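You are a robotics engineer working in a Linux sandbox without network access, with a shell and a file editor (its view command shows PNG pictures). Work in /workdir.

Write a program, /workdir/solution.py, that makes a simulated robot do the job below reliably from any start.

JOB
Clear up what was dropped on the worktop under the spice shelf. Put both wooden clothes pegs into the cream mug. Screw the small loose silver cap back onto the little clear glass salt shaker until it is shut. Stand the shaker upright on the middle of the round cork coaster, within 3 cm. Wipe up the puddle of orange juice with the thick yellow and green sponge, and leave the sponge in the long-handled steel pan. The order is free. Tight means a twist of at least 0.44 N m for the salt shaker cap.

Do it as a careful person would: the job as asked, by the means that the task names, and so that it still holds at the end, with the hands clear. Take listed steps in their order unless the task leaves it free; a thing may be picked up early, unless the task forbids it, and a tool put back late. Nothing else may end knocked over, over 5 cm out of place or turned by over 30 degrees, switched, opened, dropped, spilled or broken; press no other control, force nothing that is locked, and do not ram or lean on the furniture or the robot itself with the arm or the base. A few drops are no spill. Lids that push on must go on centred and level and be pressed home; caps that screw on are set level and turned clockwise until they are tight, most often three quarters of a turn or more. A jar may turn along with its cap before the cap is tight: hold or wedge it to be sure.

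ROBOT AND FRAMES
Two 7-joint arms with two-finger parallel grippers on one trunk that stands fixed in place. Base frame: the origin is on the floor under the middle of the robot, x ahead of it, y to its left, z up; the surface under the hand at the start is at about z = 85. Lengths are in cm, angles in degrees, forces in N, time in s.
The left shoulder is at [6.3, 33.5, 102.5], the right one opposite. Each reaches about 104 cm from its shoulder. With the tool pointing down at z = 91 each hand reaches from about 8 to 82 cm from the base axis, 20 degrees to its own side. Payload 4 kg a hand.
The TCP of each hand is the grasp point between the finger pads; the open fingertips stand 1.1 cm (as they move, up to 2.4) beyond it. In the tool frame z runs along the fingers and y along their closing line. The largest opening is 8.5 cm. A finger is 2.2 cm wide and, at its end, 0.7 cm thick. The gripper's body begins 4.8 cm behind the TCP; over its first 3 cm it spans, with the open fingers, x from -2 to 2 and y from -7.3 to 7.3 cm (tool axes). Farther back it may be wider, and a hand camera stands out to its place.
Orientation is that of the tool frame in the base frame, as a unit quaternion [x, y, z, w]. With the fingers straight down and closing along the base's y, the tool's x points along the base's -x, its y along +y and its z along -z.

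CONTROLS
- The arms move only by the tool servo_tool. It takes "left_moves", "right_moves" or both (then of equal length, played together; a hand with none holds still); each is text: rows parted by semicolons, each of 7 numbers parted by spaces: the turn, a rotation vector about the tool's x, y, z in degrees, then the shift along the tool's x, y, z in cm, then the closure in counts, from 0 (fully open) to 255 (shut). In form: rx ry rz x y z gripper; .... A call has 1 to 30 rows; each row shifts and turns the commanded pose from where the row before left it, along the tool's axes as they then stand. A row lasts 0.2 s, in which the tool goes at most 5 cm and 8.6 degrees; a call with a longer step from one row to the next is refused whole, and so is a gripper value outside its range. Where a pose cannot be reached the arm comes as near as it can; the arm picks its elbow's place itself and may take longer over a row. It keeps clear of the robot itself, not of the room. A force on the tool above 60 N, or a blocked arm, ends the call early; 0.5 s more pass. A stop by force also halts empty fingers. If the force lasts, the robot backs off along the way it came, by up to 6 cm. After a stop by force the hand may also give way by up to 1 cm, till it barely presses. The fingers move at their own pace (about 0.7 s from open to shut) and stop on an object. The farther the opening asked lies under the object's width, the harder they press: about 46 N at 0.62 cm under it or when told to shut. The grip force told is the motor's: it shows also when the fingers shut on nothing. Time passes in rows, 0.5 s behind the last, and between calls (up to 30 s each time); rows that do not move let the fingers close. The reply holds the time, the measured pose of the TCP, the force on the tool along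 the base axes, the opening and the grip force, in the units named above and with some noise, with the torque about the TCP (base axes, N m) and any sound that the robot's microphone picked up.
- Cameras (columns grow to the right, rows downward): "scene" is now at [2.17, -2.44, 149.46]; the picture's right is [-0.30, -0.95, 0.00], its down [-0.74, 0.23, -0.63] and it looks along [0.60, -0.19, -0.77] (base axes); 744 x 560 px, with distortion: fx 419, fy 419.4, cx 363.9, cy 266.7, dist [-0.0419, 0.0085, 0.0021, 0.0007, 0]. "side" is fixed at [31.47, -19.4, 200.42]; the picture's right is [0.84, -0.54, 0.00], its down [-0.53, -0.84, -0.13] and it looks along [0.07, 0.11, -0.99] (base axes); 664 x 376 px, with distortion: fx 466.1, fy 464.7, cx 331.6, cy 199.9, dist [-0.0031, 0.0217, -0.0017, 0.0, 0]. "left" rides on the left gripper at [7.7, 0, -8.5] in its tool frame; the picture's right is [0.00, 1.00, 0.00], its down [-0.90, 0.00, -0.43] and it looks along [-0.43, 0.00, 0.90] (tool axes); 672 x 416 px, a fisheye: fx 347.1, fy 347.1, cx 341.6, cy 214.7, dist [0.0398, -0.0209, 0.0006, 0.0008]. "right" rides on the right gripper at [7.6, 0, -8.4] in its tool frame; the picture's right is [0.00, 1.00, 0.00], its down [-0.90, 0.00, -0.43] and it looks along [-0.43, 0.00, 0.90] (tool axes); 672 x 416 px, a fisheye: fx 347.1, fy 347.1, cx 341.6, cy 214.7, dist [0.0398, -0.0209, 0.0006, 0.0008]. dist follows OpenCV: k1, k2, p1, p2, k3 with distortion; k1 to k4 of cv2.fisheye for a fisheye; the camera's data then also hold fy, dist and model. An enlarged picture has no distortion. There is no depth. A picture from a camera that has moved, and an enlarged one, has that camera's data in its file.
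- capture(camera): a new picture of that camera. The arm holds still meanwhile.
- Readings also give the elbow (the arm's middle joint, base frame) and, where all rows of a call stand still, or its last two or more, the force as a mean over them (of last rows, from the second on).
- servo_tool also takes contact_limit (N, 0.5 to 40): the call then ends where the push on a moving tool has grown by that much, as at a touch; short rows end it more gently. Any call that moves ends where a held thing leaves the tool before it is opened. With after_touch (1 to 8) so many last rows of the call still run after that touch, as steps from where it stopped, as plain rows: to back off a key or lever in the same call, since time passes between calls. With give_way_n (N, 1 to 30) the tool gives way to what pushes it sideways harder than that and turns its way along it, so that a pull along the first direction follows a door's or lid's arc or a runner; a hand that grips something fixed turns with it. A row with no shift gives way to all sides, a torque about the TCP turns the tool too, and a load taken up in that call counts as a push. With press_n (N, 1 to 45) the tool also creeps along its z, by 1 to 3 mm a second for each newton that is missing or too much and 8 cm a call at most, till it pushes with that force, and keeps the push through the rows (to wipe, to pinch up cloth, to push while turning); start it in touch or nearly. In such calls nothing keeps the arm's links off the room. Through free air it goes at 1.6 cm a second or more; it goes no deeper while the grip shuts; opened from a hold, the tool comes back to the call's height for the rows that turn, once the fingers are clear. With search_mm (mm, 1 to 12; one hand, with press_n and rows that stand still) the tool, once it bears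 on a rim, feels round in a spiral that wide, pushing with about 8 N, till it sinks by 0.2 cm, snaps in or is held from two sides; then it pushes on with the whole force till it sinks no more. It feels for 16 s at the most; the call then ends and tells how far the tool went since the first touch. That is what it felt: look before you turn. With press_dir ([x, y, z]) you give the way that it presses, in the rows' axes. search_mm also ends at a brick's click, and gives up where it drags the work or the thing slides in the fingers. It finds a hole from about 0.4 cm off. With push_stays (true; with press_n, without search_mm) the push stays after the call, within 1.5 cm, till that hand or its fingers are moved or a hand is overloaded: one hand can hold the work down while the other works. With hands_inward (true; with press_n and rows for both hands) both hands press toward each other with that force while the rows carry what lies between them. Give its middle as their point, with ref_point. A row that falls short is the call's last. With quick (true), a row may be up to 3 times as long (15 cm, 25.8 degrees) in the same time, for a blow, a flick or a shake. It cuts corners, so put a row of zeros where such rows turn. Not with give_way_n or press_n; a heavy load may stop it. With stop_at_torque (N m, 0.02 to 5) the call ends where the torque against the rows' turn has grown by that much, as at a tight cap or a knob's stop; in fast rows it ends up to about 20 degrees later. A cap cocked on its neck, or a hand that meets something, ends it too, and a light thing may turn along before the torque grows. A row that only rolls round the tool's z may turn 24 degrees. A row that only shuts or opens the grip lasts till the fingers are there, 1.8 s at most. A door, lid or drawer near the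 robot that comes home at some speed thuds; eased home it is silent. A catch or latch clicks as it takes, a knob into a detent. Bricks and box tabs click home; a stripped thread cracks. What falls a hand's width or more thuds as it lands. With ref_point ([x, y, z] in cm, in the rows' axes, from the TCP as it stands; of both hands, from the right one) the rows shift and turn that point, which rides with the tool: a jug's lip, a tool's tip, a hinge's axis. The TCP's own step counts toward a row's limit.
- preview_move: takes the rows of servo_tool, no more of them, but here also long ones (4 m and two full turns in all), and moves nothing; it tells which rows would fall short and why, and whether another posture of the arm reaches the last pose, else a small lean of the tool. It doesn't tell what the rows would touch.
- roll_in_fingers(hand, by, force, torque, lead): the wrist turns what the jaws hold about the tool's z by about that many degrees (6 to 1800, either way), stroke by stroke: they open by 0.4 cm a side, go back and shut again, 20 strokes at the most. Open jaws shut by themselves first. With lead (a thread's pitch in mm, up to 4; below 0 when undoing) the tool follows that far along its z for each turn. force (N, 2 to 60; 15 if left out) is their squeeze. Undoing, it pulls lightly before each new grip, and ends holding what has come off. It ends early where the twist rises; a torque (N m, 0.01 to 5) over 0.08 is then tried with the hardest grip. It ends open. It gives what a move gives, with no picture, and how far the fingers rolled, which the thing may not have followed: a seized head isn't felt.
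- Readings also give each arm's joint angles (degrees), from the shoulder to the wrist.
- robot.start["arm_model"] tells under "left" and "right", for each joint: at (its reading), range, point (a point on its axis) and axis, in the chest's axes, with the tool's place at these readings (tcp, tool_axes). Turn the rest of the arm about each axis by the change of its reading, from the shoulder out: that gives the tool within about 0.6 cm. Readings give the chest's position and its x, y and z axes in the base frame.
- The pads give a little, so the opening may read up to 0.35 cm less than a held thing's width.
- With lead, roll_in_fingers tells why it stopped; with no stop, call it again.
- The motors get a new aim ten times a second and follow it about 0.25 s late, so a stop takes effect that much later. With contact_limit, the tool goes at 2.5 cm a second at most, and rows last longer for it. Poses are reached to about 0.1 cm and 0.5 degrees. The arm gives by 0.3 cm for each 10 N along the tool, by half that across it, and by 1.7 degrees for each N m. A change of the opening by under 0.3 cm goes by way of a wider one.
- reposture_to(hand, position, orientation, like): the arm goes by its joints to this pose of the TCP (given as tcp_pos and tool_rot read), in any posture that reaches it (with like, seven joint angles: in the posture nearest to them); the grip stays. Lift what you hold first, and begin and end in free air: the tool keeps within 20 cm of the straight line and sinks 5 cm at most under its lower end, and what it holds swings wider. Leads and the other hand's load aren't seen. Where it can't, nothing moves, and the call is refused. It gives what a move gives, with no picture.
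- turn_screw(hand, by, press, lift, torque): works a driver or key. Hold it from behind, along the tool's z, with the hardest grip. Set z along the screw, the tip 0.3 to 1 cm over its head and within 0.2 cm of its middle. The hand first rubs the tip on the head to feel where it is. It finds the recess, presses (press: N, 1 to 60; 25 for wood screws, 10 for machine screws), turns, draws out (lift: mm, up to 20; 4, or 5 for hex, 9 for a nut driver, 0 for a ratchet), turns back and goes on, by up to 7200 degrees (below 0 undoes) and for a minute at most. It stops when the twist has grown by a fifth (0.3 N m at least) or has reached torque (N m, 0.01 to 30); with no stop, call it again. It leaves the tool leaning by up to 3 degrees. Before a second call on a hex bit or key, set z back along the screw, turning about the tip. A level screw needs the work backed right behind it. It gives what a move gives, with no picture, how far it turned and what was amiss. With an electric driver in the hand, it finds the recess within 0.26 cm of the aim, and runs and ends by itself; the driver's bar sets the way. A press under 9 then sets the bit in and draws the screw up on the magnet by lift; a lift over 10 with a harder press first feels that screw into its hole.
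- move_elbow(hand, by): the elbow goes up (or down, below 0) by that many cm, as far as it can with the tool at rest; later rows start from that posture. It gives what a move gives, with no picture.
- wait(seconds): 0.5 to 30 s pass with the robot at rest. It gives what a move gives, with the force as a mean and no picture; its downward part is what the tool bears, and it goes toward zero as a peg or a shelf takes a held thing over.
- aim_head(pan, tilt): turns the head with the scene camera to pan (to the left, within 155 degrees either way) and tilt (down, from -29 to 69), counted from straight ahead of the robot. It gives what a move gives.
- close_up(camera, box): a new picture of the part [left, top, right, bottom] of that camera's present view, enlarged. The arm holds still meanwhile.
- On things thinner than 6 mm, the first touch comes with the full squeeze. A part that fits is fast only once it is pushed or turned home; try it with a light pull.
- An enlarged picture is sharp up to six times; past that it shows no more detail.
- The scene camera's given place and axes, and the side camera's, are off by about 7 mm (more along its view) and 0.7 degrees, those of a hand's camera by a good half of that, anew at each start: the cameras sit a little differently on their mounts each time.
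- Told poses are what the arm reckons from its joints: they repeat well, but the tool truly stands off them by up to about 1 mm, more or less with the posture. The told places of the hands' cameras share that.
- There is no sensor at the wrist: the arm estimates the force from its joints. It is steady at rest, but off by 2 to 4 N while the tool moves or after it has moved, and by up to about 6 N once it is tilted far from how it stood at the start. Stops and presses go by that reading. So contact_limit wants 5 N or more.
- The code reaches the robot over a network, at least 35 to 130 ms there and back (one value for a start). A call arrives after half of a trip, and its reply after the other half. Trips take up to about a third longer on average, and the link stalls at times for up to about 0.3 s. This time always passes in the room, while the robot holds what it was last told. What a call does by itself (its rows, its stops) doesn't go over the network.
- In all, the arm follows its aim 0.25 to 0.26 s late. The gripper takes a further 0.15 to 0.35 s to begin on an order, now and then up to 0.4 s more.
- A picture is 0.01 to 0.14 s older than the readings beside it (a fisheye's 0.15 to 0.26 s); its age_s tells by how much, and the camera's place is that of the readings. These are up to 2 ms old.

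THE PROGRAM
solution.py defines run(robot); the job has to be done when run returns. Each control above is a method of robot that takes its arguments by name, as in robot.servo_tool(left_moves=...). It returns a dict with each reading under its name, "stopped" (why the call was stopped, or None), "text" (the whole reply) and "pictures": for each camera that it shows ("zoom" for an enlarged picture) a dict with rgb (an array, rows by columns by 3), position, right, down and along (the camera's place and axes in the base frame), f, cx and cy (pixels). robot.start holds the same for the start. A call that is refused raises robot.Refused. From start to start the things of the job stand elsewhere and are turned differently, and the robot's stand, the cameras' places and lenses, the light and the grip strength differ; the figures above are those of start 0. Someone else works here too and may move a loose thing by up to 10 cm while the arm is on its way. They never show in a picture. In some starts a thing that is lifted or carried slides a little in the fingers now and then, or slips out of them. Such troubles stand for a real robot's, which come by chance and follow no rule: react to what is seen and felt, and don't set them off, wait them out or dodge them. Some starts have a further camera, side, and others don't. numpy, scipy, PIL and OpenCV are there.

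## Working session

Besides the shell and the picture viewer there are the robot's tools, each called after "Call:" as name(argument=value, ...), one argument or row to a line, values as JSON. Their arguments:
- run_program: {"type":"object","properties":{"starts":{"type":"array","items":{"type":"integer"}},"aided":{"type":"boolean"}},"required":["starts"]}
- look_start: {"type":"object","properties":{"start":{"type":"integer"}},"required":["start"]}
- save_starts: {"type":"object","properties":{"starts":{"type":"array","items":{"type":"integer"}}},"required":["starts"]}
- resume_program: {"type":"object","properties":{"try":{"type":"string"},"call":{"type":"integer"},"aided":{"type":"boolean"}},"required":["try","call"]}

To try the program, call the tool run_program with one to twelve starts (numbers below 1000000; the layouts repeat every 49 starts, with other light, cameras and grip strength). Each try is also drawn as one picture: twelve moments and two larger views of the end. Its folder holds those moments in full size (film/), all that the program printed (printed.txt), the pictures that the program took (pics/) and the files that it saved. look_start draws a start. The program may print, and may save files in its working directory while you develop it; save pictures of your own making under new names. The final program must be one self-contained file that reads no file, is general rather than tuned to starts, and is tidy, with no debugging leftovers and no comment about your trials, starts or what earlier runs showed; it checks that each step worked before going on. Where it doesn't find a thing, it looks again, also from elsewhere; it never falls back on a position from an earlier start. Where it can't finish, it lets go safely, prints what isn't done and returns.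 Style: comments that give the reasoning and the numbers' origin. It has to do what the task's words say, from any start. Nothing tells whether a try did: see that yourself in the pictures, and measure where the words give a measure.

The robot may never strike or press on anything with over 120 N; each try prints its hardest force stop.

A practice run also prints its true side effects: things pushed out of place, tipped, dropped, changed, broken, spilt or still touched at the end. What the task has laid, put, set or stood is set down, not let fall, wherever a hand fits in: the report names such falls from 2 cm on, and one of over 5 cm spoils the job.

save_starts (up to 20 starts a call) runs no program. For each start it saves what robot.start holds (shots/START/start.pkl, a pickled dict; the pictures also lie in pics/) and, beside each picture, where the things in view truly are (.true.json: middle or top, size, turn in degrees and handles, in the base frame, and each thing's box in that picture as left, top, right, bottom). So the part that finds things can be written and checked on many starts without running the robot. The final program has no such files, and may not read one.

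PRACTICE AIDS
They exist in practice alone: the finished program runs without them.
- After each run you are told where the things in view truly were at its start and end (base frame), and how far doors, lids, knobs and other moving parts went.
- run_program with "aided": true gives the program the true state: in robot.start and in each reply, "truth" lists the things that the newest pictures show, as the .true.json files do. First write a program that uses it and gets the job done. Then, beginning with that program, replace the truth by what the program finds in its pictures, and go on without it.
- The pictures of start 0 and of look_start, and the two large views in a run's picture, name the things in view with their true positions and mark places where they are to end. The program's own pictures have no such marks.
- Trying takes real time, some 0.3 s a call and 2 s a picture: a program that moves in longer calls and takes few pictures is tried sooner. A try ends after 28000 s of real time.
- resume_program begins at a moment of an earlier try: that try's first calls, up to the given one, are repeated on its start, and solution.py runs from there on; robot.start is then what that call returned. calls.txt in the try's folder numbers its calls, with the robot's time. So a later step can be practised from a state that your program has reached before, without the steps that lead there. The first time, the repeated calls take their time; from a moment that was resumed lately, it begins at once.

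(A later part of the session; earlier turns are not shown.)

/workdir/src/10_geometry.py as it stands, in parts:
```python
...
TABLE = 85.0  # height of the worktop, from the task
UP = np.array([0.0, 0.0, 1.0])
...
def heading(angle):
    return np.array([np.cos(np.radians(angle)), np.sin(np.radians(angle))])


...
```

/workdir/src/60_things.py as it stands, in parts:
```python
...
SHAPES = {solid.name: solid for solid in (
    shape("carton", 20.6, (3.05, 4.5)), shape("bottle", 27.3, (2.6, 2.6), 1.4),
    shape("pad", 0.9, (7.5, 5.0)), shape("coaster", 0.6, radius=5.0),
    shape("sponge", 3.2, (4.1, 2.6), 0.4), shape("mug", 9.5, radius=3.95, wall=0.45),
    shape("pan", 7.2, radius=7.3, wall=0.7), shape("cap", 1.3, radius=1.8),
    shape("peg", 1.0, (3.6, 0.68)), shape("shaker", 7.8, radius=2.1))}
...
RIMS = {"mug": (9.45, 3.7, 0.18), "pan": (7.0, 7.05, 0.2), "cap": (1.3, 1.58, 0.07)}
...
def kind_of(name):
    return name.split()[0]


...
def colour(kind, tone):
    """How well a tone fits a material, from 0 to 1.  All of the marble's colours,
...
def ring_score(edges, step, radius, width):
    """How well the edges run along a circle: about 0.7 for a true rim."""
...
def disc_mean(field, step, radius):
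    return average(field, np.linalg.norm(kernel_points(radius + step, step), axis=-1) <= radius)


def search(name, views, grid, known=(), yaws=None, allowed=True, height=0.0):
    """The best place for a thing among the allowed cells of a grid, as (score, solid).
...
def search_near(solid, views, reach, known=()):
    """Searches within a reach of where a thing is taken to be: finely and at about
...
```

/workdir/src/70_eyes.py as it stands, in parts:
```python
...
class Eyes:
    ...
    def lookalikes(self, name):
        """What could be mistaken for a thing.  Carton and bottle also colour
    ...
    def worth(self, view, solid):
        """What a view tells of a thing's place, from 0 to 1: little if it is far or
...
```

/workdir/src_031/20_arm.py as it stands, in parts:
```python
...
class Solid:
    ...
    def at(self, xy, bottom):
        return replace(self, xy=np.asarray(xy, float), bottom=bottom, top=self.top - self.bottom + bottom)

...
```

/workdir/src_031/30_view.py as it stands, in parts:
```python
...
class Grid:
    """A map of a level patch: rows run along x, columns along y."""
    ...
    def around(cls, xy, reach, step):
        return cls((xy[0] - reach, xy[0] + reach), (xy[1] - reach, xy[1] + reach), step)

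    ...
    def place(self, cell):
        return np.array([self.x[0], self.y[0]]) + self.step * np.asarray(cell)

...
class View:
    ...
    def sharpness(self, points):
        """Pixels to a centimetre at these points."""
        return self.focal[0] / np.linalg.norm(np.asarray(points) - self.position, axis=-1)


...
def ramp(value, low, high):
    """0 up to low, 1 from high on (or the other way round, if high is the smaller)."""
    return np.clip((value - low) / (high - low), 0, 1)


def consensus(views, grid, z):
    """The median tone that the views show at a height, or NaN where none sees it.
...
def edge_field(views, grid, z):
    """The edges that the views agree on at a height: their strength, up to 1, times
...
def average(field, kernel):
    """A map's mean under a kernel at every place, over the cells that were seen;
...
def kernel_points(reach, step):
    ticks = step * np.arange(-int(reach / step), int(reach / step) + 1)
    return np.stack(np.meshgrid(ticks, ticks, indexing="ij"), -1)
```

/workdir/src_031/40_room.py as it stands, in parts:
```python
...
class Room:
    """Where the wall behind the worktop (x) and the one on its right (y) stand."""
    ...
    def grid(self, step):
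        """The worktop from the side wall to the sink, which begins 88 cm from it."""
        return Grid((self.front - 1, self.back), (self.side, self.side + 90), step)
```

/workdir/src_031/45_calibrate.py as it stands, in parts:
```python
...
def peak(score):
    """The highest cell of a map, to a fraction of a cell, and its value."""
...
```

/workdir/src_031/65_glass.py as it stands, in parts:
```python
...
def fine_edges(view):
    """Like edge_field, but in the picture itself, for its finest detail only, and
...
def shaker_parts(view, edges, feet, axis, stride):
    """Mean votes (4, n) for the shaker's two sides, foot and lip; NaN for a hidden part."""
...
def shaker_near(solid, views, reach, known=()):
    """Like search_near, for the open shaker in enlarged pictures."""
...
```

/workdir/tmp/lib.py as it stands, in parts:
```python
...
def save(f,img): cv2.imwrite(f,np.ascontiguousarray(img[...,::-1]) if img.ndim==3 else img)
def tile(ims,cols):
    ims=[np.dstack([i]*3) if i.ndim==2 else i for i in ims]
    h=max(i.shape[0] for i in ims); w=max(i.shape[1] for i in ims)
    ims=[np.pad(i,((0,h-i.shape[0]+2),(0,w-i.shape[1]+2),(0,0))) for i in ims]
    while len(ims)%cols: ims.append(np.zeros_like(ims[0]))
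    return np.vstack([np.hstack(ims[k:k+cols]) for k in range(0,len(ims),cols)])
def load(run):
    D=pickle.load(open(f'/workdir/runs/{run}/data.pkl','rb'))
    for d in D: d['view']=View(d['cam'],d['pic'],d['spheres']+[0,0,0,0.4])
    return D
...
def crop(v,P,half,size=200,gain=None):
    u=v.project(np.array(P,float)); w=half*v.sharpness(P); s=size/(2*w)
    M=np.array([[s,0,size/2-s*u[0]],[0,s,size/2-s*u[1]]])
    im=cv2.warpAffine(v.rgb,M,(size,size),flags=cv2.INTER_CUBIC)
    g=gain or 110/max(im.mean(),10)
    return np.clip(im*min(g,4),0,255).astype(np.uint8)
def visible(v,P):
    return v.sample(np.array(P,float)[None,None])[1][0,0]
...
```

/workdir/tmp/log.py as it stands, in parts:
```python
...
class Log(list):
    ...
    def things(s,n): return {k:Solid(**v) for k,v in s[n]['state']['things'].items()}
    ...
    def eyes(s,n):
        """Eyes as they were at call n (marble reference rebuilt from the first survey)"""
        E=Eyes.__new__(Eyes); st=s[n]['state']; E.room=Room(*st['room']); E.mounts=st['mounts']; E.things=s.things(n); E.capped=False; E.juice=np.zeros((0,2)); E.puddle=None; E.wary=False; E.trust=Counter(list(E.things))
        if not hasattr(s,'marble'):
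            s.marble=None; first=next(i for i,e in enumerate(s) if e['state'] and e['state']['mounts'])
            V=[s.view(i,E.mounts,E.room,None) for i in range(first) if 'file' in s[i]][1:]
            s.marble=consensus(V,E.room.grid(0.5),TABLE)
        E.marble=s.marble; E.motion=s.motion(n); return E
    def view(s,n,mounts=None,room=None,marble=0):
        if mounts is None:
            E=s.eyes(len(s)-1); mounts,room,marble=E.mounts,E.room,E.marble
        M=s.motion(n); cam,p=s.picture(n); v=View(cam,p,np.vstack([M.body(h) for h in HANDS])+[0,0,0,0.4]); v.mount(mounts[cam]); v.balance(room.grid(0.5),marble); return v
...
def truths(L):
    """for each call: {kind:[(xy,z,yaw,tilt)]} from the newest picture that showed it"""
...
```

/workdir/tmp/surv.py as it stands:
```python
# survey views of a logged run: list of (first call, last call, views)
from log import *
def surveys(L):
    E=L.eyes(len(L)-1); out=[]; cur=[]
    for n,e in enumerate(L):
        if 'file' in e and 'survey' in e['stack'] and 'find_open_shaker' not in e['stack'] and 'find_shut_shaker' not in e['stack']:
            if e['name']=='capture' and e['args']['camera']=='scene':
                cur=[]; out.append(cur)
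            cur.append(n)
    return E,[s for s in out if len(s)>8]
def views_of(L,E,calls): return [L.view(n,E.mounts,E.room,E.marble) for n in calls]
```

View /workdir/tmp/a.png

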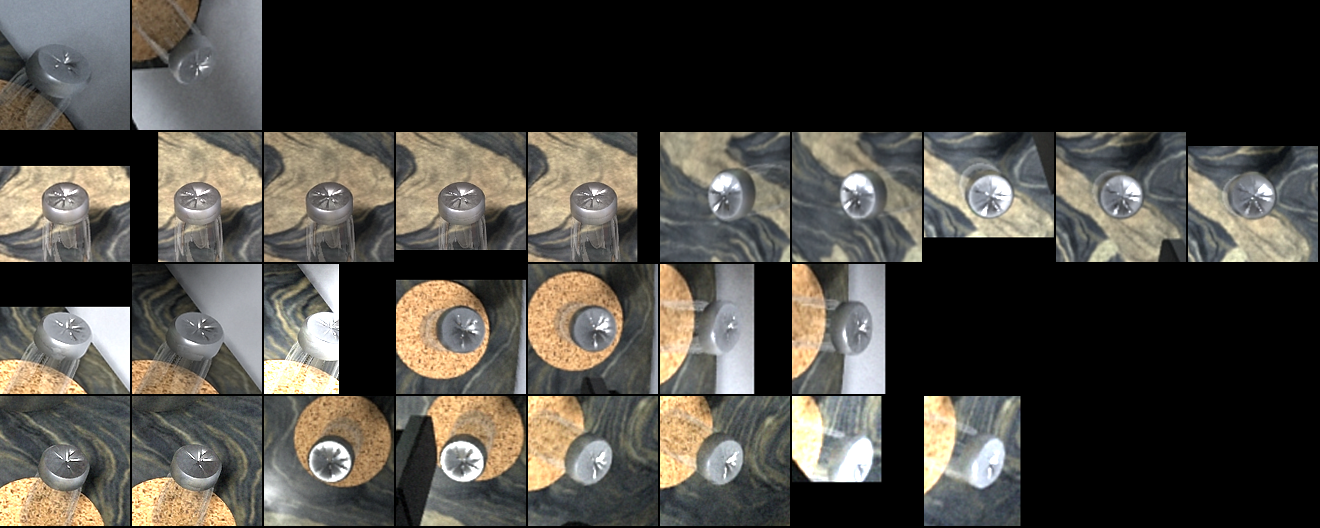

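```bash
cd /workdir/tmp; export OMP_NUM_THREADS=1; python3 log.py 035_start14 36 75 | cut -c1-170; cat > t25.py <<'E'
from surv import *
L=Log('035_start14'); E,S=surveys(L); E=L.eyes(74); TT=truths(L); print(E.things['shaker'].xy, TT[74]['shaker'])
false=E.things.pop('shaker'); E.juice=np.zeros((0,2)); ims=[]
for n in range(30,74):
    e=L[n]
    if e['name']=='close_up' and 'find_open_shaker' in e['stack']:
        v=L.view(n,E.mounts,E.room,E.marble); ed=fine_edges(v); o='%d %s sharp %.0f'%(n,v.camera,v.sharpness(np.r_[false.xy,89]))
        for nm,xy in (('true',TT[74]['shaker'][0][0]),('false',false.xy)):
            if visible(v,np.r_[xy,89]):
                sc,s=shaker_near(SHAPES['shaker'].at(xy,TABLE),[v],0.6); o+=' | %s %.2f %s %s'%(nm,sc,(s.xy-xy).round(1),shaker_parts(v,ed,np.r_[s.xy,TABLE][None],UP,1).ravel())
                ims.append(crop(v,np.r_[xy,89],7,260))
        print(o)
save('a.png',tile(ims,5))
E
python3 t25.py
```

```text
36 46s sv trace<travel<lookouts l [ 44.3  -3.  108.1  20.   -0.1   0.1] o8.53 F[ 1. -1.  0.]
37 46s capture lookouts<survey<look_over 043_left.png
38 48s sv trace<travel<lookouts l [ 38.2  -3.  107.9  -0.1  -0.    0.2] o8.53 F[ 0.  1. -0.]
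39 48s capture lookouts<survey<look_over 045_left.png
40 52s reposture_to straighten<park<lookouts l [ 38.1  -2.9 108.   -0.3   0.1 -49. ] o8.53 F[-1. -0.  0.]
41 55s sv trace<travel<park l [ 42.8  43.1 111.8   0.4  -0.2  10. ] o8.53 F[-0. -1.  1.]
42 57s reposture_to straighten<park<lookouts l [ 42.8  43.1 111.8   0.1  -0.1  14.7] o8.53 F[-2. -1. -0.]
43 57s close_up zoom<scan_for_shaker<find_open_shaker 051_zoom.png
44 57s close_up zoom<scan_for_shaker<find_open_shaker 053_zoom.png
45 57s close_up zoom<scan_for_shaker<find_open_shaker 054_zoom.png
46 57s close_up zoom<scan_for_shaker<find_open_shaker 055_zoom.png
47 57s close_up zoom<scan_for_shaker<find_open_shaker 056_zoom.png
48 57s close_up zoom<scan_for_shaker<find_open_shaker 057_zoom.png
49 57s close_up zoom<scan_for_shaker<find_open_shaker 058_zoom.png
50 57s close_up zoom<scan_for_shaker<find_open_shaker 059_zoom.png
51 57s close_up zoom<scan_for_shaker<find_open_shaker 060_zoom.png
52 57s close_up zoom<scan_for_shaker<find_open_shaker 061_zoom.png
53 57s close_up zoom<scan_for_shaker<find_open_shaker 062_zoom.png
54 57s close_up zoom<scan_for_shaker<find_open_shaker 063_zoom.png
55 57s close_up zoom<scan_for_shaker<find_open_shaker 064_zoom.png
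56 57s close_up zoom<scan_for_shaker<find_open_shaker 065_zoom.png
57 57s close_up zoom<scan_for_shaker<find_open_shaker 066_zoom.png
58 57s close_up zoom<scan_for_shaker<find_open_shaker 067_zoom.png
59 57s close_up zoom<scan_for_shaker<find_open_shaker 068_zoom.png
60 57s close_up zoom<scan_for_shaker<find_open_shaker 069_zoom.png
61 57s close_up zoom<scan_for_shaker<find_open_shaker 070_zoom.png
62 57s close_up zoom<scan_for_shaker<find_open_shaker 072_zoom.png
63 57s close_up zoom<scan_for_shaker<find_open_shaker 073_zoom.png
64 57s close_up zoom<scan_for_shaker<find_open_shaker 074_zoom.png
65 57s close_up zoom<scan_for_shaker<find_open_shaker 075_zoom.png
66 57s close_up zoom<scan_for_shaker<find_open_shaker 076_zoom.png
67 57s close_up zoom<scan_for_shaker<find_open_shaker 077_zoom.png
68 57s close_up zoom<scan_for_shaker<find_open_shaker 078_zoom.png
69 78s sv trace<travel<look_at l [ 50.2  15.8 103.1  20.1  -0.1  -0. ] o8.53 F[-1.  1.  1.]
70 78s capture look_at<find_open_shaker<survey 080_left.png
71 78s close_up zoom<seek<find_open_shaker 081_zoom.png
72 81s sv trace<travel<park l [ 43.   43.  112.    0.1   0.1  10.1] o8.53 F[-0. -1.  1.]
73 82s sv trace<travel<park r [ 41.  -36.  113.   -0.1  -0.    0.1] o8.53 F[-1.  0.  0.]
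74 99s sv set_fingers<pick<put_peg_away r [ 41.  -36.  113.   -0.1  -0.    0.1] o3.19 F[-1.  0.  0.]
[59.61 15.7 ] [(array([28.6, -0.5]), 88.9, -7.0, 0)]
43 scene sharp 25 | true 0.25 [-0.1 -0. ] [0.38 0.29 0.13 0.18]
44 scene sharp 23 | true 0.23 [-0.1 -0. ] [0.47 0.31 0.14  nan]
45 scene sharp 27 | false 0.06 [0.2 0.6] [0.1   nan 0.05  nan]
46 scene sharp 25 | true 0.15 [-0.2  0. ] [0.41  nan  nan 0.18]
47 scene sharp 25
48 scene sharp 23
49 scene sharp 23
50 scene sharp 27
51 scene sharp 28
52 scene sharp 30 | false 0.10 [0.2 0.1] [0.21  nan 0.1   nan]
53 scene sharp 30
54 scene sharp 30 | false 0.26 [0.2 0.1] [0.26 0.51 0.09 0.2 ]
55 scene sharp 26
56 scene sharp 33
57 scene sharp 25
58 scene sharp 29
59 scene sharp 33
60 scene sharp 33 | false 0.24 [0.2 0.1] [0.22 0.5   nan 0.23]
61 scene sharp 31
62 scene sharp 34
63 scene sharp 29
64 scene sharp 27
65 scene sharp 31
66 scene sharp 33
67 scene sharp 31
68 scene sharp 34
71 left sharp 37 | false 0.19 [-0. -0.] [0.09 0.42 0.07 0.28]
```

View /workdir/tmp/a.png

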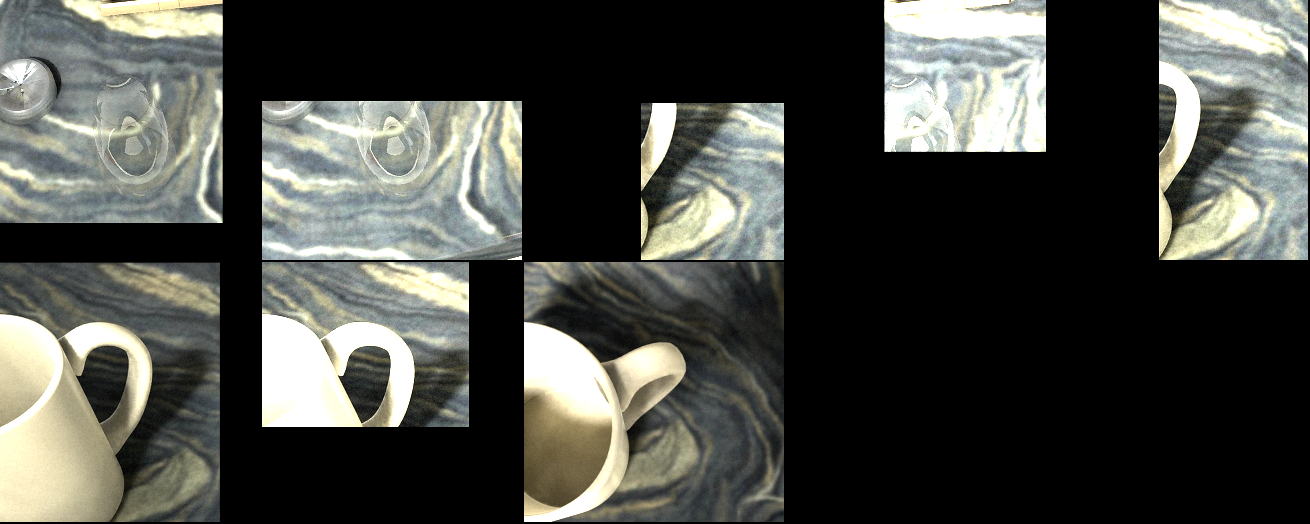

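```bash
cd /workdir/tmp; export OMP_NUM_THREADS=1; cat > t26.py <<'E'
from surv import *
ims=[]
for run in sys.argv[1:]:
    L=Log(run); E,S=surveys(L); TT=truths(L); o=run
    for s in (S if run=='035_start26' else [S[0],S[-1]]):
        V=views_of(L,E,s)[1:]; t=TT[s[-1]]['pan'][0]; g=E.room.grid(0.2)
        sc,p=search('pan',V,g); sc2,p2=search_near(SHAPES['pan'].at(t[0],TABLE),V,0.8)
        fs,_=search('pan',V,g,allowed=np.linalg.norm(g.xy-t[0],axis=-1)>3)
        o+=' | best %.2f err %.1f true %.2f false %.2f'%(sc,np.linalg.norm(p.xy-t[0]),sc2,fs)
        if run=='035_start26' and s is S[2]:
            P=np.r_[t[0],92]; ims=[crop(v,P,12,210) for v in V if visible(v,P)]
            print([ '%s%.2f'%(v.camera[0],search_near(SHAPES['pan'].at(t[0],TABLE),[v],0.8)[0]) for v in V if visible(v,P)])
    print(o,flush=True)
if ims: save('a.png',tile(ims,6))
E
(python3 t26.py 035_start10 035_start11 035_start15 035_start16 035_start25 035_start27 > m1.txt &); python3 t26.py 035_start26 035_start13 035_start14 035_start17 035_start19; sleep 20; cat m1.txt
```

```text
['s0.29', 'r0.35', 'r0.27', 'l0.34']
035_start26 | best 0.38 err 0.3 true 0.42 false 0.25 | best 0.26 err 0.4 true 0.31 false 0.21 | best 0.29 err 16.1 true 0.30 false 0.29 | best 0.26 err 15.4 true 0.29 false 0.26 | best 0.25 err 0.4 true 0.30 false 0.21 | best 0.29 err 16.0 true 0.30 false 0.29 | best 0.25 err 0.4 true 0.30 false 0.25
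035_start13 | best 0.57 err 0.4 true 0.52 false 0.17 | best 0.35 err 0.4 true 0.33 false 0.18
035_start14 | best 0.54 err 0.3 true 0.47 false 0.15 | best 0.37 err 0.3 true 0.34 false 0.16
035_start17 | best 0.55 err 0.1 true 0.47 false 0.15 | best 0.38 err 0.1 true 0.34 false 0.15
035_start19 | best 0.59 err 0.2 true 0.55 false 0.21 | best 0.36 err 0.2 true 0.36 false 0.20
035_start10 | best 0.49 err 0.3 true 0.49 false 0.24 | best 0.34 err 0.2 true 0.34 false 0.29
035_start11 | best 0.50 err 0.4 true 0.46 false 0.15 | best 0.36 err 0.5 true 0.33 false 0.17
035_start15 | best 0.56 err 0.4 true 0.51 false 0.14 | best 0.37 err 0.4 true 0.34 false 0.17
035_start16 | best 0.66 err 0.3 true 0.60 false 0.24 | best 0.41 err 0.3 true 0.38 false 0.23
035_start25 | best 0.64 err 0.4 true 0.59 false 0.15 | best 0.41 err 0.3 true 0.39 false 0.16
035_start27 | best 0.54 err 0.3 true 0.49 false 0.16 | best 0.34 err 0.3 true 0.31 false 0.17
```

View /workdir/tmp/a.png

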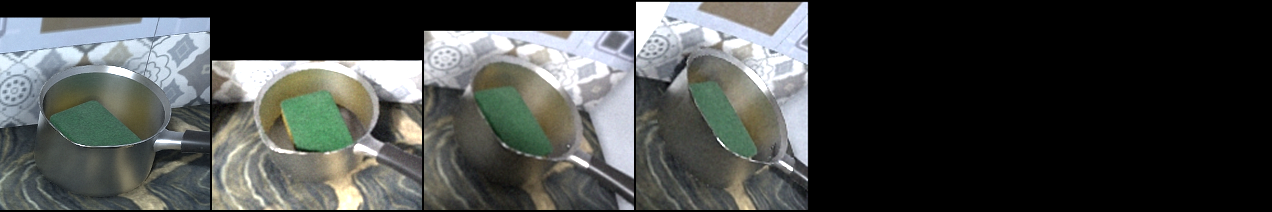

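```bash
cd /workdir/tmp; export OMP_NUM_THREADS=1; cat > t27.py <<'E'
from surv import *
# cache maps for the pan
out=[]
for run in sorted(os.listdir('../runs')):
    if run[:3] not in ('030','031','035'): continue
    if (hash(int(run.split('start')[1]))%2)!=int(sys.argv[1]): continue
    L=Log(run); E,S=surveys(L); TT=truths(L)
    for s in [S[0],S[-1]]:
        V=views_of(L,E,s)[1:]; t=TT[s[-1]]['pan'][0]; g=E.room.grid(0.2)
        out.append(dict(run=run,first=s is S[0],xy=t[0],yaw=t[2],room=(E.room.back,E.room.side),tone=consensus(V,g,92.0).astype(np.float16),
                        edges={z:edge_field(V,g,z).astype(np.float16) for z in (91.6,92.0,92.3)}))
pickle.dump(out,open('pan%s.pkl'%sys.argv[1],'wb'))
E
(python3 t27.py 0 &) ; python3 t27.py 1; sleep 25; ls -la pan*.pkl
cat > t28.py <<'E'
from lib import *
D=pickle.load(open('pan0.pkl','rb'))+pickle.load(open('pan1.pkl','rb'))
R=np.arange(6.2,7.8,0.1)
print(R)
for z in (91.6,92.0,92.3):
    P=[];Er=[]
    for d in D:
        g=Room(*d['room']).grid(0.2); e=d['edges'][z].astype(np.float32); near=np.linalg.norm(g.xy-d['xy'],axis=-1)<1
        c,_=peak(np.where(near,np.nan_to_num(ring_score(e,0.2,7.05,0.2)),-1)); xy=g.place(c); o=g.xy-xy; r=np.linalg.norm(o,axis=-1); a=np.arctan2(o[...,1],o[...,0])
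        v=e[...,0]*np.cos(2*a)+e[...,1]*np.sin(2*a); P.append([np.nanmean(v[np.abs(r-x)<0.05]) for x in R]); Er.append(np.r_[xy-d['xy'],(xy-d['xy'])@heading(d['yaw'])])
    print(z,np.mean(P,0),np.mean(Er,0),np.std(Er,0))
E
python3 t28.py
```

```text
-rw-r--r-- 1 agent agent 72585232 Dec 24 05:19 pan0.pkl
-rw-r--r-- 1 agent agent 82954621 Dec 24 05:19 pan1.pkl
[6.2 6.3 6.4 6.5 6.6 6.7 6.8 6.9 7.  7.1 7.2 7.3 7.4 7.5 7.6 7.7]
91.6 [0.21 0.2  0.21 0.24 0.3  0.38 0.44 0.48 0.48 0.44 0.37 0.28 0.19 0.12 0.07 0.05] [ 0.37 -0.2  -0.01] [0.31 0.17 0.25]
92.0 [0.21 0.2  0.21 0.23 0.29 0.38 0.47 0.54 0.54 0.48 0.35 0.19 0.1  0.06 0.05 0.03] [ 0.08  0.1  -0.21] [0.28 0.14 0.12]
92.3 [0.2  0.2  0.22 0.26 0.32 0.39 0.45 0.5  0.48 0.41 0.31 0.2  0.12 0.06 0.04 0.03] [-0.15  0.3  -0.35] [0.25 0.13 0.14]
```

```bash
cd /workdir/tmp; export OMP_NUM_THREADS=1; cat > t28.py <<'E'
from lib import *
D=pickle.load(open('pan0.pkl','rb'))+pickle.load(open('pan1.pkl','rb'))
def sectors(edges,step,radius,width,n):
    points = kernel_points(radius + 2 * width + step, step)
    angle = np.arctan2(points[..., 1], points[..., 0])
    ring = np.exp(-0.5 * ((np.linalg.norm(points, axis=-1) - radius) / max(width, step / 2)) ** 2)
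    out=[]
    for k in range(n):
        w=ring*(np.floor((angle/2/np.pi+0.5/n)*n)%n==k)
        seen=np.isfinite(edges[...,0]).astype(np.float32); e=np.nan_to_num(edges)
        f=lambda a,k:cv2.filter2D(a,-1,k.astype(np.float32),borderType=cv2.BORDER_CONSTANT)
        out.append((f(e[...,0],w*np.cos(2*angle))+f(e[...,1],w*np.sin(2*angle)))/w.sum())
    return np.array(out)
res={}
for d in D:
    g=Room(*d['room']).grid(0.2); e=d['edges'][92.0].astype(np.float32); tone=d['tone'].astype(np.float32); r=np.linalg.norm(g.xy-d['xy'],axis=-1)
    inside=np.maximum(colour('pan',tone),colour('sponge',tone)); f=0.6+0.8*np.nan_to_num(disc_mean(inside,0.2,7),nan=0.5)
    red,yel,li=np.moveaxis(tone,-1,0)
    ins2=np.maximum.reduce([colour('pan',tone),ramp(red,-0.08,-0.2),ramp(red-yel/2,0.0,0.04)]); f2=0.6+0.8*np.nan_to_num(disc_mean(ins2,0.2,7),nan=0.5)
    room=Room(*d['room']); ok=(g.xy[...,1]>room.side+7)&(g.xy[...,0]<room.back-7)
    S8=sectors(e,0.2,6.95,0.15,8); S4=sectors(e,0.2,6.95,0.15,4)
    geo=lambda S,c:np.exp(np.log(np.maximum(S,0)+c).mean(0))-c
    V={'old':ring_score(e,0.2,7.05,0.2)*f,'r695':ring_score(e,0.2,6.95,0.15)*f,'r695ok':ring_score(e,0.2,6.95,0.15)*f*ok,'geo4':geo(S4,0.1)*f,'geo8':geo(S8,0.1)*f,'geo8 nof':geo(S8,0.1),'geo8f2':geo(S8,0.1)*f2,'geo8ok':geo(S8,0.1)*f*ok}
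    for k,s in V.items():
        s=np.nan_to_num(s); res.setdefault(k,[]).append((s[r<1].max(),s[r>3].max(),d['first']))
for k,v in res.items():
    v=np.array(v); print(k,'true first',np.percentile(v[v[:,2]==1,0],[0,10,50]),'last',np.percentile(v[v[:,2]==0,0],[0,10,50]),'false',np.percentile(v[:,1],[50,90,100]),'ratio',np.percentile(v[:,0]/v[:,1],[0,10,50]))
E
python3 t28.py
```

```text
old true first [0.38 0.49 0.55] last [0.25 0.33 0.36] false [0.18 0.25 0.29] ratio [1.03 1.54 2.44]
r695 true first [0.43 0.56 0.65] last [0.29 0.38 0.43] false [0.19 0.26 0.3 ] ratio [1.14 1.71 2.68]
r695ok true first [0.43 0.56 0.65] last [0.29 0.38 0.43] false [0.17 0.25 0.26] ratio [1.57 2.01 2.83]
geo4 true first [0.43 0.55 0.64] last [0.28 0.38 0.42] false [0.11 0.13 0.16] ratio [2.13 3.33 4.57]
geo8 true first [0.42 0.5  0.63] last [0.28 0.35 0.41] false [0.1  0.12 0.14] ratio [2.3  3.55 4.69]
geo8 nof true first [0.31 0.38 0.49] last [0.3  0.39 0.47] false [0.13 0.16 0.19] ratio [1.91 2.48 3.63]
geo8f2 true first [0.42 0.51 0.64] last [0.29 0.38 0.43] false [0.11 0.13 0.15] ratio [2.36 3.46 4.51]
geo8ok true first [0.42 0.5  0.63] last [0.28 0.35 0.41] false [0.1  0.12 0.14] ratio [2.58 3.73 4.69]
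```

```bash
cd /workdir/tmp; export OMP_NUM_THREADS=1; rm pan0.pkl pan1.pkl; cat > t29.py <<'E'
from surv import *
import lib
old_ring=lib.ring_score
def new_ring(edges, step, radius, width, n=6):
    points = kernel_points(radius + 2 * width + step, step)
    angle = np.arctan2(points[..., 1], points[..., 0])
    ring = np.exp(-0.5 * ((np.linalg.norm(points, axis=-1) - radius) / max(width, step / 2)) ** 2)
    logs = []
    for sector in range(n):
        arc = ring * (np.floor(angle / np.pi * n/2) % n == sector)
        parts = [average(edges[..., k], arc * wave) * np.abs(arc * wave).sum() / arc.sum() for k, wave in enumerate((np.cos(2 * angle), np.sin(2 * angle)))]
        logs.append(np.log(np.maximum(sum(parts), 0) + 0.1))
    seen = np.isfinite(logs).sum(0)
    return np.where(seen >= n/2, np.exp(np.nansum(logs, 0) / np.maximum(seen, 1)) - 0.1, np.nan)
RIMS['pan']=(7.0,6.95,0.15)
def both(kind,V,xy,h,grid,known):
    o=[]
    for f in (old_ring,new_ring):
        lib.ring_score=f
        t,s=search_near(SHAPES[kind].at(xy,TABLE+h),V,1.2,known); r=np.linalg.norm(grid.xy-xy,axis=-1)
        fs,_=search(kind,V,grid,known,allowed=(r>2.5)&(r<(11 if len(V)==1 else 999)),height=h)
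        o+=[t,np.linalg.norm(s.xy-xy) if s else 9,fs]
    return o
out=[]
for run in sorted(os.listdir('../runs')):
    if run[:3] not in ('030','031','035') or int(run.split('start')[1])%2!=int(sys.argv[1]): continue
    L=Log(run); E,S=surveys(L); TT=truths(L)
    for s in [S[0],S[-1]]:
        V=views_of(L,E,s)[1:]; T=TT[s[-1]]; g=E.room.grid(0.2); nxt=min(s[-1]+30,len(L)-1); E.things=L.things(nxt)
        for kind in ('mug','pan','cap'):
            t=T[kind][0]; h=t[1]-85.7 if kind=='cap' else 0
            E.things.pop('shaker',None)
            out.append((run,s[0],kind+(' shut' if h>3 else ''),'survey','',1,1,*both(kind,V,t[0],h,g,E.lookalikes('shaker' if h>3 else kind))))
    for n,e in enumerate(L):
        if e['name']=='capture' and ('check' in e['stack'] or 'has_left' in e['stack']) and 'approach' in e['stack']+['approach']*('has_left' in e['stack']):
            st=e['stack']; H=e['state']['holds']; held=[kind_of(x['solid']['name']) for x in H.values()]
            kind='mug' if 'peg' in held else 'pan' if 'sponge' in held and 'drop' in st else 'cap' if 'pick' in st and ('close_shaker' in st and 'make_room_for_capping' not in st or 'stand_shaker' in st) else None
            if not kind or 'put_back' in st or 'stand' in st: continue
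            t=TT[n][kind][0]; h=t[1]-85.7 if kind=='cap' else 0; E.things=L.things(n); v=L.view(n,E.mounts,E.room,E.marble)
            name='shaker' if h>3 else kind
            if name not in E.things: continue
            out.append((run,n,kind+(' shut' if h>3 else ''),'in' if 'has_left' in st else 'hover','scene' if v.camera=='scene' else 'hand',E.worth(v,E.things[name]),0,*both(kind,[v],t[0],h,Grid.around(t[0],20,0.15),E.lookalikes(name))))
pickle.dump(out,open('ring%s.pkl'%sys.argv[1],'wb'))
E
(python3 t29.py 0 2>&1 | tail -3 &) ; python3 t29.py 1 2>&1 | tail -3; sleep 5; ls ring*.pkl
```

```text
ring0.pkl
ring1.pkl
```

```bash
cd /workdir/tmp; export OMP_NUM_THREADS=1; while pgrep -f t29.py >/dev/null; do sleep 3; done; cat > t30.py <<'E'
from lib import *
D=pickle.load(open('ring0.pkl','rb'))+pickle.load(open('ring1.pkl','rb'))
G={}
for d in D: G.setdefault((d[2],d[3],d[4],d[5]>0),[]).append(d[7:])
for k in sorted(G):
    v=np.array(G[k],float); print(k,len(v))
    for j,nm in((0,'old'),(3,'new')): print('    ',nm,'true',np.percentile(v[:,j],[0,10,25,50]),'err',np.percentile(v[:,j+1],[50,90]),'false',np.percentile(v[:,j+2],[50,90,100]))
E
python3 t30.py
```

```text
('cap', 'hover', 'hand', True) 32
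     old true [0.69 0.81 0.87 0.93] err [0.08 0.14] false [0.21 0.31 0.33]
     new true [0.68 0.8  0.84 0.91] err [0.08 0.14] false [0.19 0.28 0.32]
('cap', 'hover', 'scene', False) 20
     old true [-1.   -1.   -1.    0.14] err [1.05 9.  ] false [0.22 0.28 0.36]
     new true [-1.   -1.   -1.    0.12] err [1.11 9.  ] false [0.19 0.28 0.33]
('cap', 'hover', 'scene', True) 12
     old true [0.34 0.45 0.59 0.62] err [0.21 0.34] false [0.22 0.28 0.33]
     new true [0.32 0.46 0.57 0.59] err [0.18 0.35] false [0.2  0.28 0.32]
('cap', 'survey', '', True) 32
     old true [0.76 0.79 0.87 0.94] err [0.06 0.1 ] false [0.29 0.43 0.46]
     new true [0.76 0.78 0.87 0.94] err [0.06 0.1 ] false [0.24 0.31 0.33]
('cap shut', 'hover', 'hand', True) 35
     old true [0.39 0.49 0.65 0.75] err [0.11 0.19] false [0.25 0.32 0.39]
     new true [0.34 0.46 0.56 0.73] err [0.12 0.21] false [0.2  0.28 0.37]
('cap shut', 'hover', 'scene', False) 12
     old true [-1. -1. -1. -1.] err [9. 9.] false [0.21 0.28 0.38]
     new true [-1. -1. -1. -1.] err [9. 9.] false [0.19 0.24 0.24]
('cap shut', 'hover', 'scene', True) 23
     old true [0.34 0.4  0.47 0.53] err [0.15 0.3 ] false [0.21 0.3  0.32]
     new true [0.34 0.39 0.44 0.5 ] err [0.17 0.31] false [0.19 0.26 0.28]
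('cap shut', 'survey', '', True) 28
     old true [0.21 0.4  0.52 0.6 ] err [0.14 0.22] false [0.23 0.27 0.3 ]
     new true [0.2  0.39 0.5  0.58] err [0.13 0.21] false [0.17 0.23 0.27]
('mug', 'hover', 'hand', True) 61
     old true [-1.    0.73  0.81  0.86] err [0.16 0.36] false [0.3  0.38 0.45]
     new true [-1.    0.71  0.8   0.84] err [0.17 0.4 ] false [0.29 0.36 0.49]
('mug', 'hover', 'scene', False) 16
     old true [-1.   -1.   -1.   -0.37] err [5.02 9.  ] false [0.49 0.68 0.72]
     new true [-1.   -1.   -1.   -0.34] err [4.84 9.  ] false [0.43 0.63 0.67]
('mug', 'hover', 'scene', True) 45
     old true [0.39 0.76 0.81 0.92] err [0.27 0.54] false [0.51 0.57 0.66]
     new true [0.61 0.75 0.87 0.93] err [0.27 0.54] false [0.4  0.45 0.68]
('mug', 'in', 'hand', False) 58
     old true [-1.   -1.    0.29  0.37] err [0.62 9.  ] false [0.27 0.32 0.41]
     new true [-1.    0.13  0.22  0.36] err [0.76 1.19] false [0.25 0.32 0.4 ]
('mug', 'in', 'hand', True) 3
     old true [0.52 0.54 0.57 0.63] err [0.16 0.18] false [0.26 0.36 0.38]
     new true [0.49 0.51 0.55 0.61] err [0.26 0.77] false [0.26 0.28 0.29]
('mug', 'in', 'scene', False) 61
     old true [-1. -1. -1. -1.] err [9. 9.] false [0.58 0.72 0.79]
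     new true [-1. -1. -1. -1.] err [9. 9.] false [0.56 0.74 0.83]
('mug', 'survey', '', True) 60
     old true [0.52 0.9  0.94 0.96] err [0.11 0.23] false [0.19 0.25 0.31]
     new true [0.5  0.89 0.93 0.96] err [0.11 0.24] false [0.18 0.22 0.27]
('pan', 'hover', 'hand', False) 5
     old true [-1.   -1.   -1.    0.21] err [1.17 9.  ] false [0.25 0.33 0.38]
     new true [-1.   -1.   -1.    0.14] err [1.14 9.  ] false [0.25 0.42 0.51]
('pan', 'hover', 'hand', True) 24
     old true [0.2  0.35 0.42 0.45] err [0.37 0.9 ] false [0.19 0.28 0.34]
     new true [0.3  0.32 0.4  0.44] err [0.37 0.94] false [0.19 0.24 0.28]
('pan', 'hover', 'scene', True) 29
     old true [0.26 0.3  0.34 0.37] err [0.36 0.55] false [0.25 0.34 0.41]
     new true [0.24 0.32 0.35 0.38] err [0.35 0.54] false [0.21 0.3  0.32]
('pan', 'in', 'hand', False) 5
     old true [0.29 0.29 0.3  0.47] err [0.45 0.83] false [0.25 0.25 0.26]
     new true [0.24 0.3  0.38 0.47] err [0.48 0.84] false [0.22 0.28 0.3 ]
('pan', 'in', 'hand', True) 24
     old true [0.36 0.44 0.48 0.5 ] err [0.33 0.47] false [0.21 0.36 0.39]
     new true [0.32 0.42 0.46 0.5 ] err [0.34 0.47] false [0.23 0.38 0.4 ]
('pan', 'in', 'scene', False) 29
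     old true [-1. -1. -1. -1.] err [9. 9.] false [0.26 0.32 0.37]
     new true [-1. -1. -1. -1.] err [9. 9.] false [0.23 0.32 0.39]
('pan', 'survey', '', True) 60
     old true [0.34 0.41 0.43 0.55] err [0.31 0.45] false [0.19 0.26 0.29]
     new true [0.34 0.4  0.42 0.5 ] err [0.31 0.45] false [0.17 0.26 0.3 ]
```

```bash
cd /workdir/tmp; export OMP_NUM_THREADS=1; python3 - <<'E'
s=open('t29.py').read()
s=s.replace("""    seen = np.isfinite(logs).sum(0)
    return np.where(seen >= n/2, np.exp(np.nansum(logs, 0) / np.maximum(seen, 1)) - 0.1, np.nan)""","""    seen = np.isfinite(logs).sum(0)
    return np.where(seen >= n/2, np.exp(np.nan_to_num(logs,nan=np.log(0.15)).mean(0)) - 0.1, np.nan)""")
open('t29.py','w').write(s)
E
(python3 t29.py 0 2>&1 | tail -3 &) ; python3 t29.py 1 2>&1 | tail -3; while pgrep -f t29.py >/dev/null; do sleep 3; done; python3 t30.py | grep -v old
```

```text
('cap', 'hover', 'hand', True) 32
     new true [0.68 0.8  0.84 0.91] err [0.08 0.14] false [0.15 0.26 0.28]
('cap', 'hover', 'scene', False) 20
     new true [-1.   -1.   -1.    0.07] err [1.15 9.  ] false [0.16 0.19 0.2 ]
('cap', 'hover', 'scene', True) 12
     new true [0.19 0.25 0.31 0.44] err [0.26 0.35] false [0.17 0.18 0.2 ]
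('cap', 'survey', '', True) 32
     new true [0.76 0.78 0.87 0.94] err [0.06 0.1 ] false [0.15 0.2  0.22]
('cap shut', 'hover', 'hand', True) 35
     new true [0.34 0.46 0.56 0.73] err [0.12 0.21] false [0.17 0.23 0.28]
('cap shut', 'hover', 'scene', False) 12
     new true [-1. -1. -1. -1.] err [9. 9.] false [0.13 0.16 0.17]
('cap shut', 'hover', 'scene', True) 23
     new true [0.27 0.33 0.4  0.5 ] err [0.17 0.32] false [0.15 0.22 0.28]
('cap shut', 'survey', '', True) 28
     new true [0.2  0.39 0.5  0.58] err [0.13 0.21] false [0.16 0.21 0.22]
('mug', 'hover', 'hand', True) 61
     new true [-1.    0.49  0.58  0.62] err [0.2  0.42] false [0.19 0.24 0.34]
('mug', 'hover', 'scene', False) 16
     new true [-1.   -1.   -1.   -0.43] err [4.84 9.  ] false [0.35 0.48 0.56]
('mug', 'hover', 'scene', True) 45
     new true [0.23 0.44 0.48 0.5 ] err [0.3  0.57] false [0.39 0.44 0.45]
('mug', 'in', 'hand', False) 58
     new true [-1.    0.09  0.12  0.19] err [0.79 1.19] false [0.16 0.2  0.24]
('mug', 'in', 'hand', True) 3
     new true [0.2  0.2  0.21 0.23] err [0.25 0.77] false [0.16 0.2  0.21]
('mug', 'in', 'scene', False) 61
     new true [-1. -1. -1. -1.] err [9. 9.] false [0.27 0.42 0.46]
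('mug', 'survey', '', True) 60
     new true [0.42 0.89 0.93 0.96] err [0.11 0.24] false [0.17 0.22 0.27]
('pan', 'hover', 'hand', False) 5
     new true [-1.   -1.   -1.    0.09] err [1.14 9.  ] false [0.13 0.18 0.2 ]
('pan', 'hover', 'hand', True) 24
     new true [0.17 0.19 0.2  0.22] err [0.36 0.47] false [0.11 0.14 0.15]
('pan', 'hover', 'scene', True) 29
     new true [0.17 0.19 0.2  0.22] err [0.36 0.59] false [0.13 0.15 0.16]
('pan', 'in', 'hand', False) 5
     new true [0.13 0.14 0.17 0.26] err [0.41 0.83] false [0.12 0.14 0.14]
('pan', 'in', 'hand', True) 24
     new true [0.15 0.2  0.2  0.22] err [0.34 0.47] false [0.13 0.17 0.19]
('pan', 'in', 'scene', False) 29
     new true [-1. -1. -1. -1.] err [9. 9.] false [0.13 0.16 0.17]
('pan', 'survey', '', True) 60
     new true [0.34 0.4  0.42 0.5 ] err [0.31 0.45] false [0.13 0.16 0.18]
```

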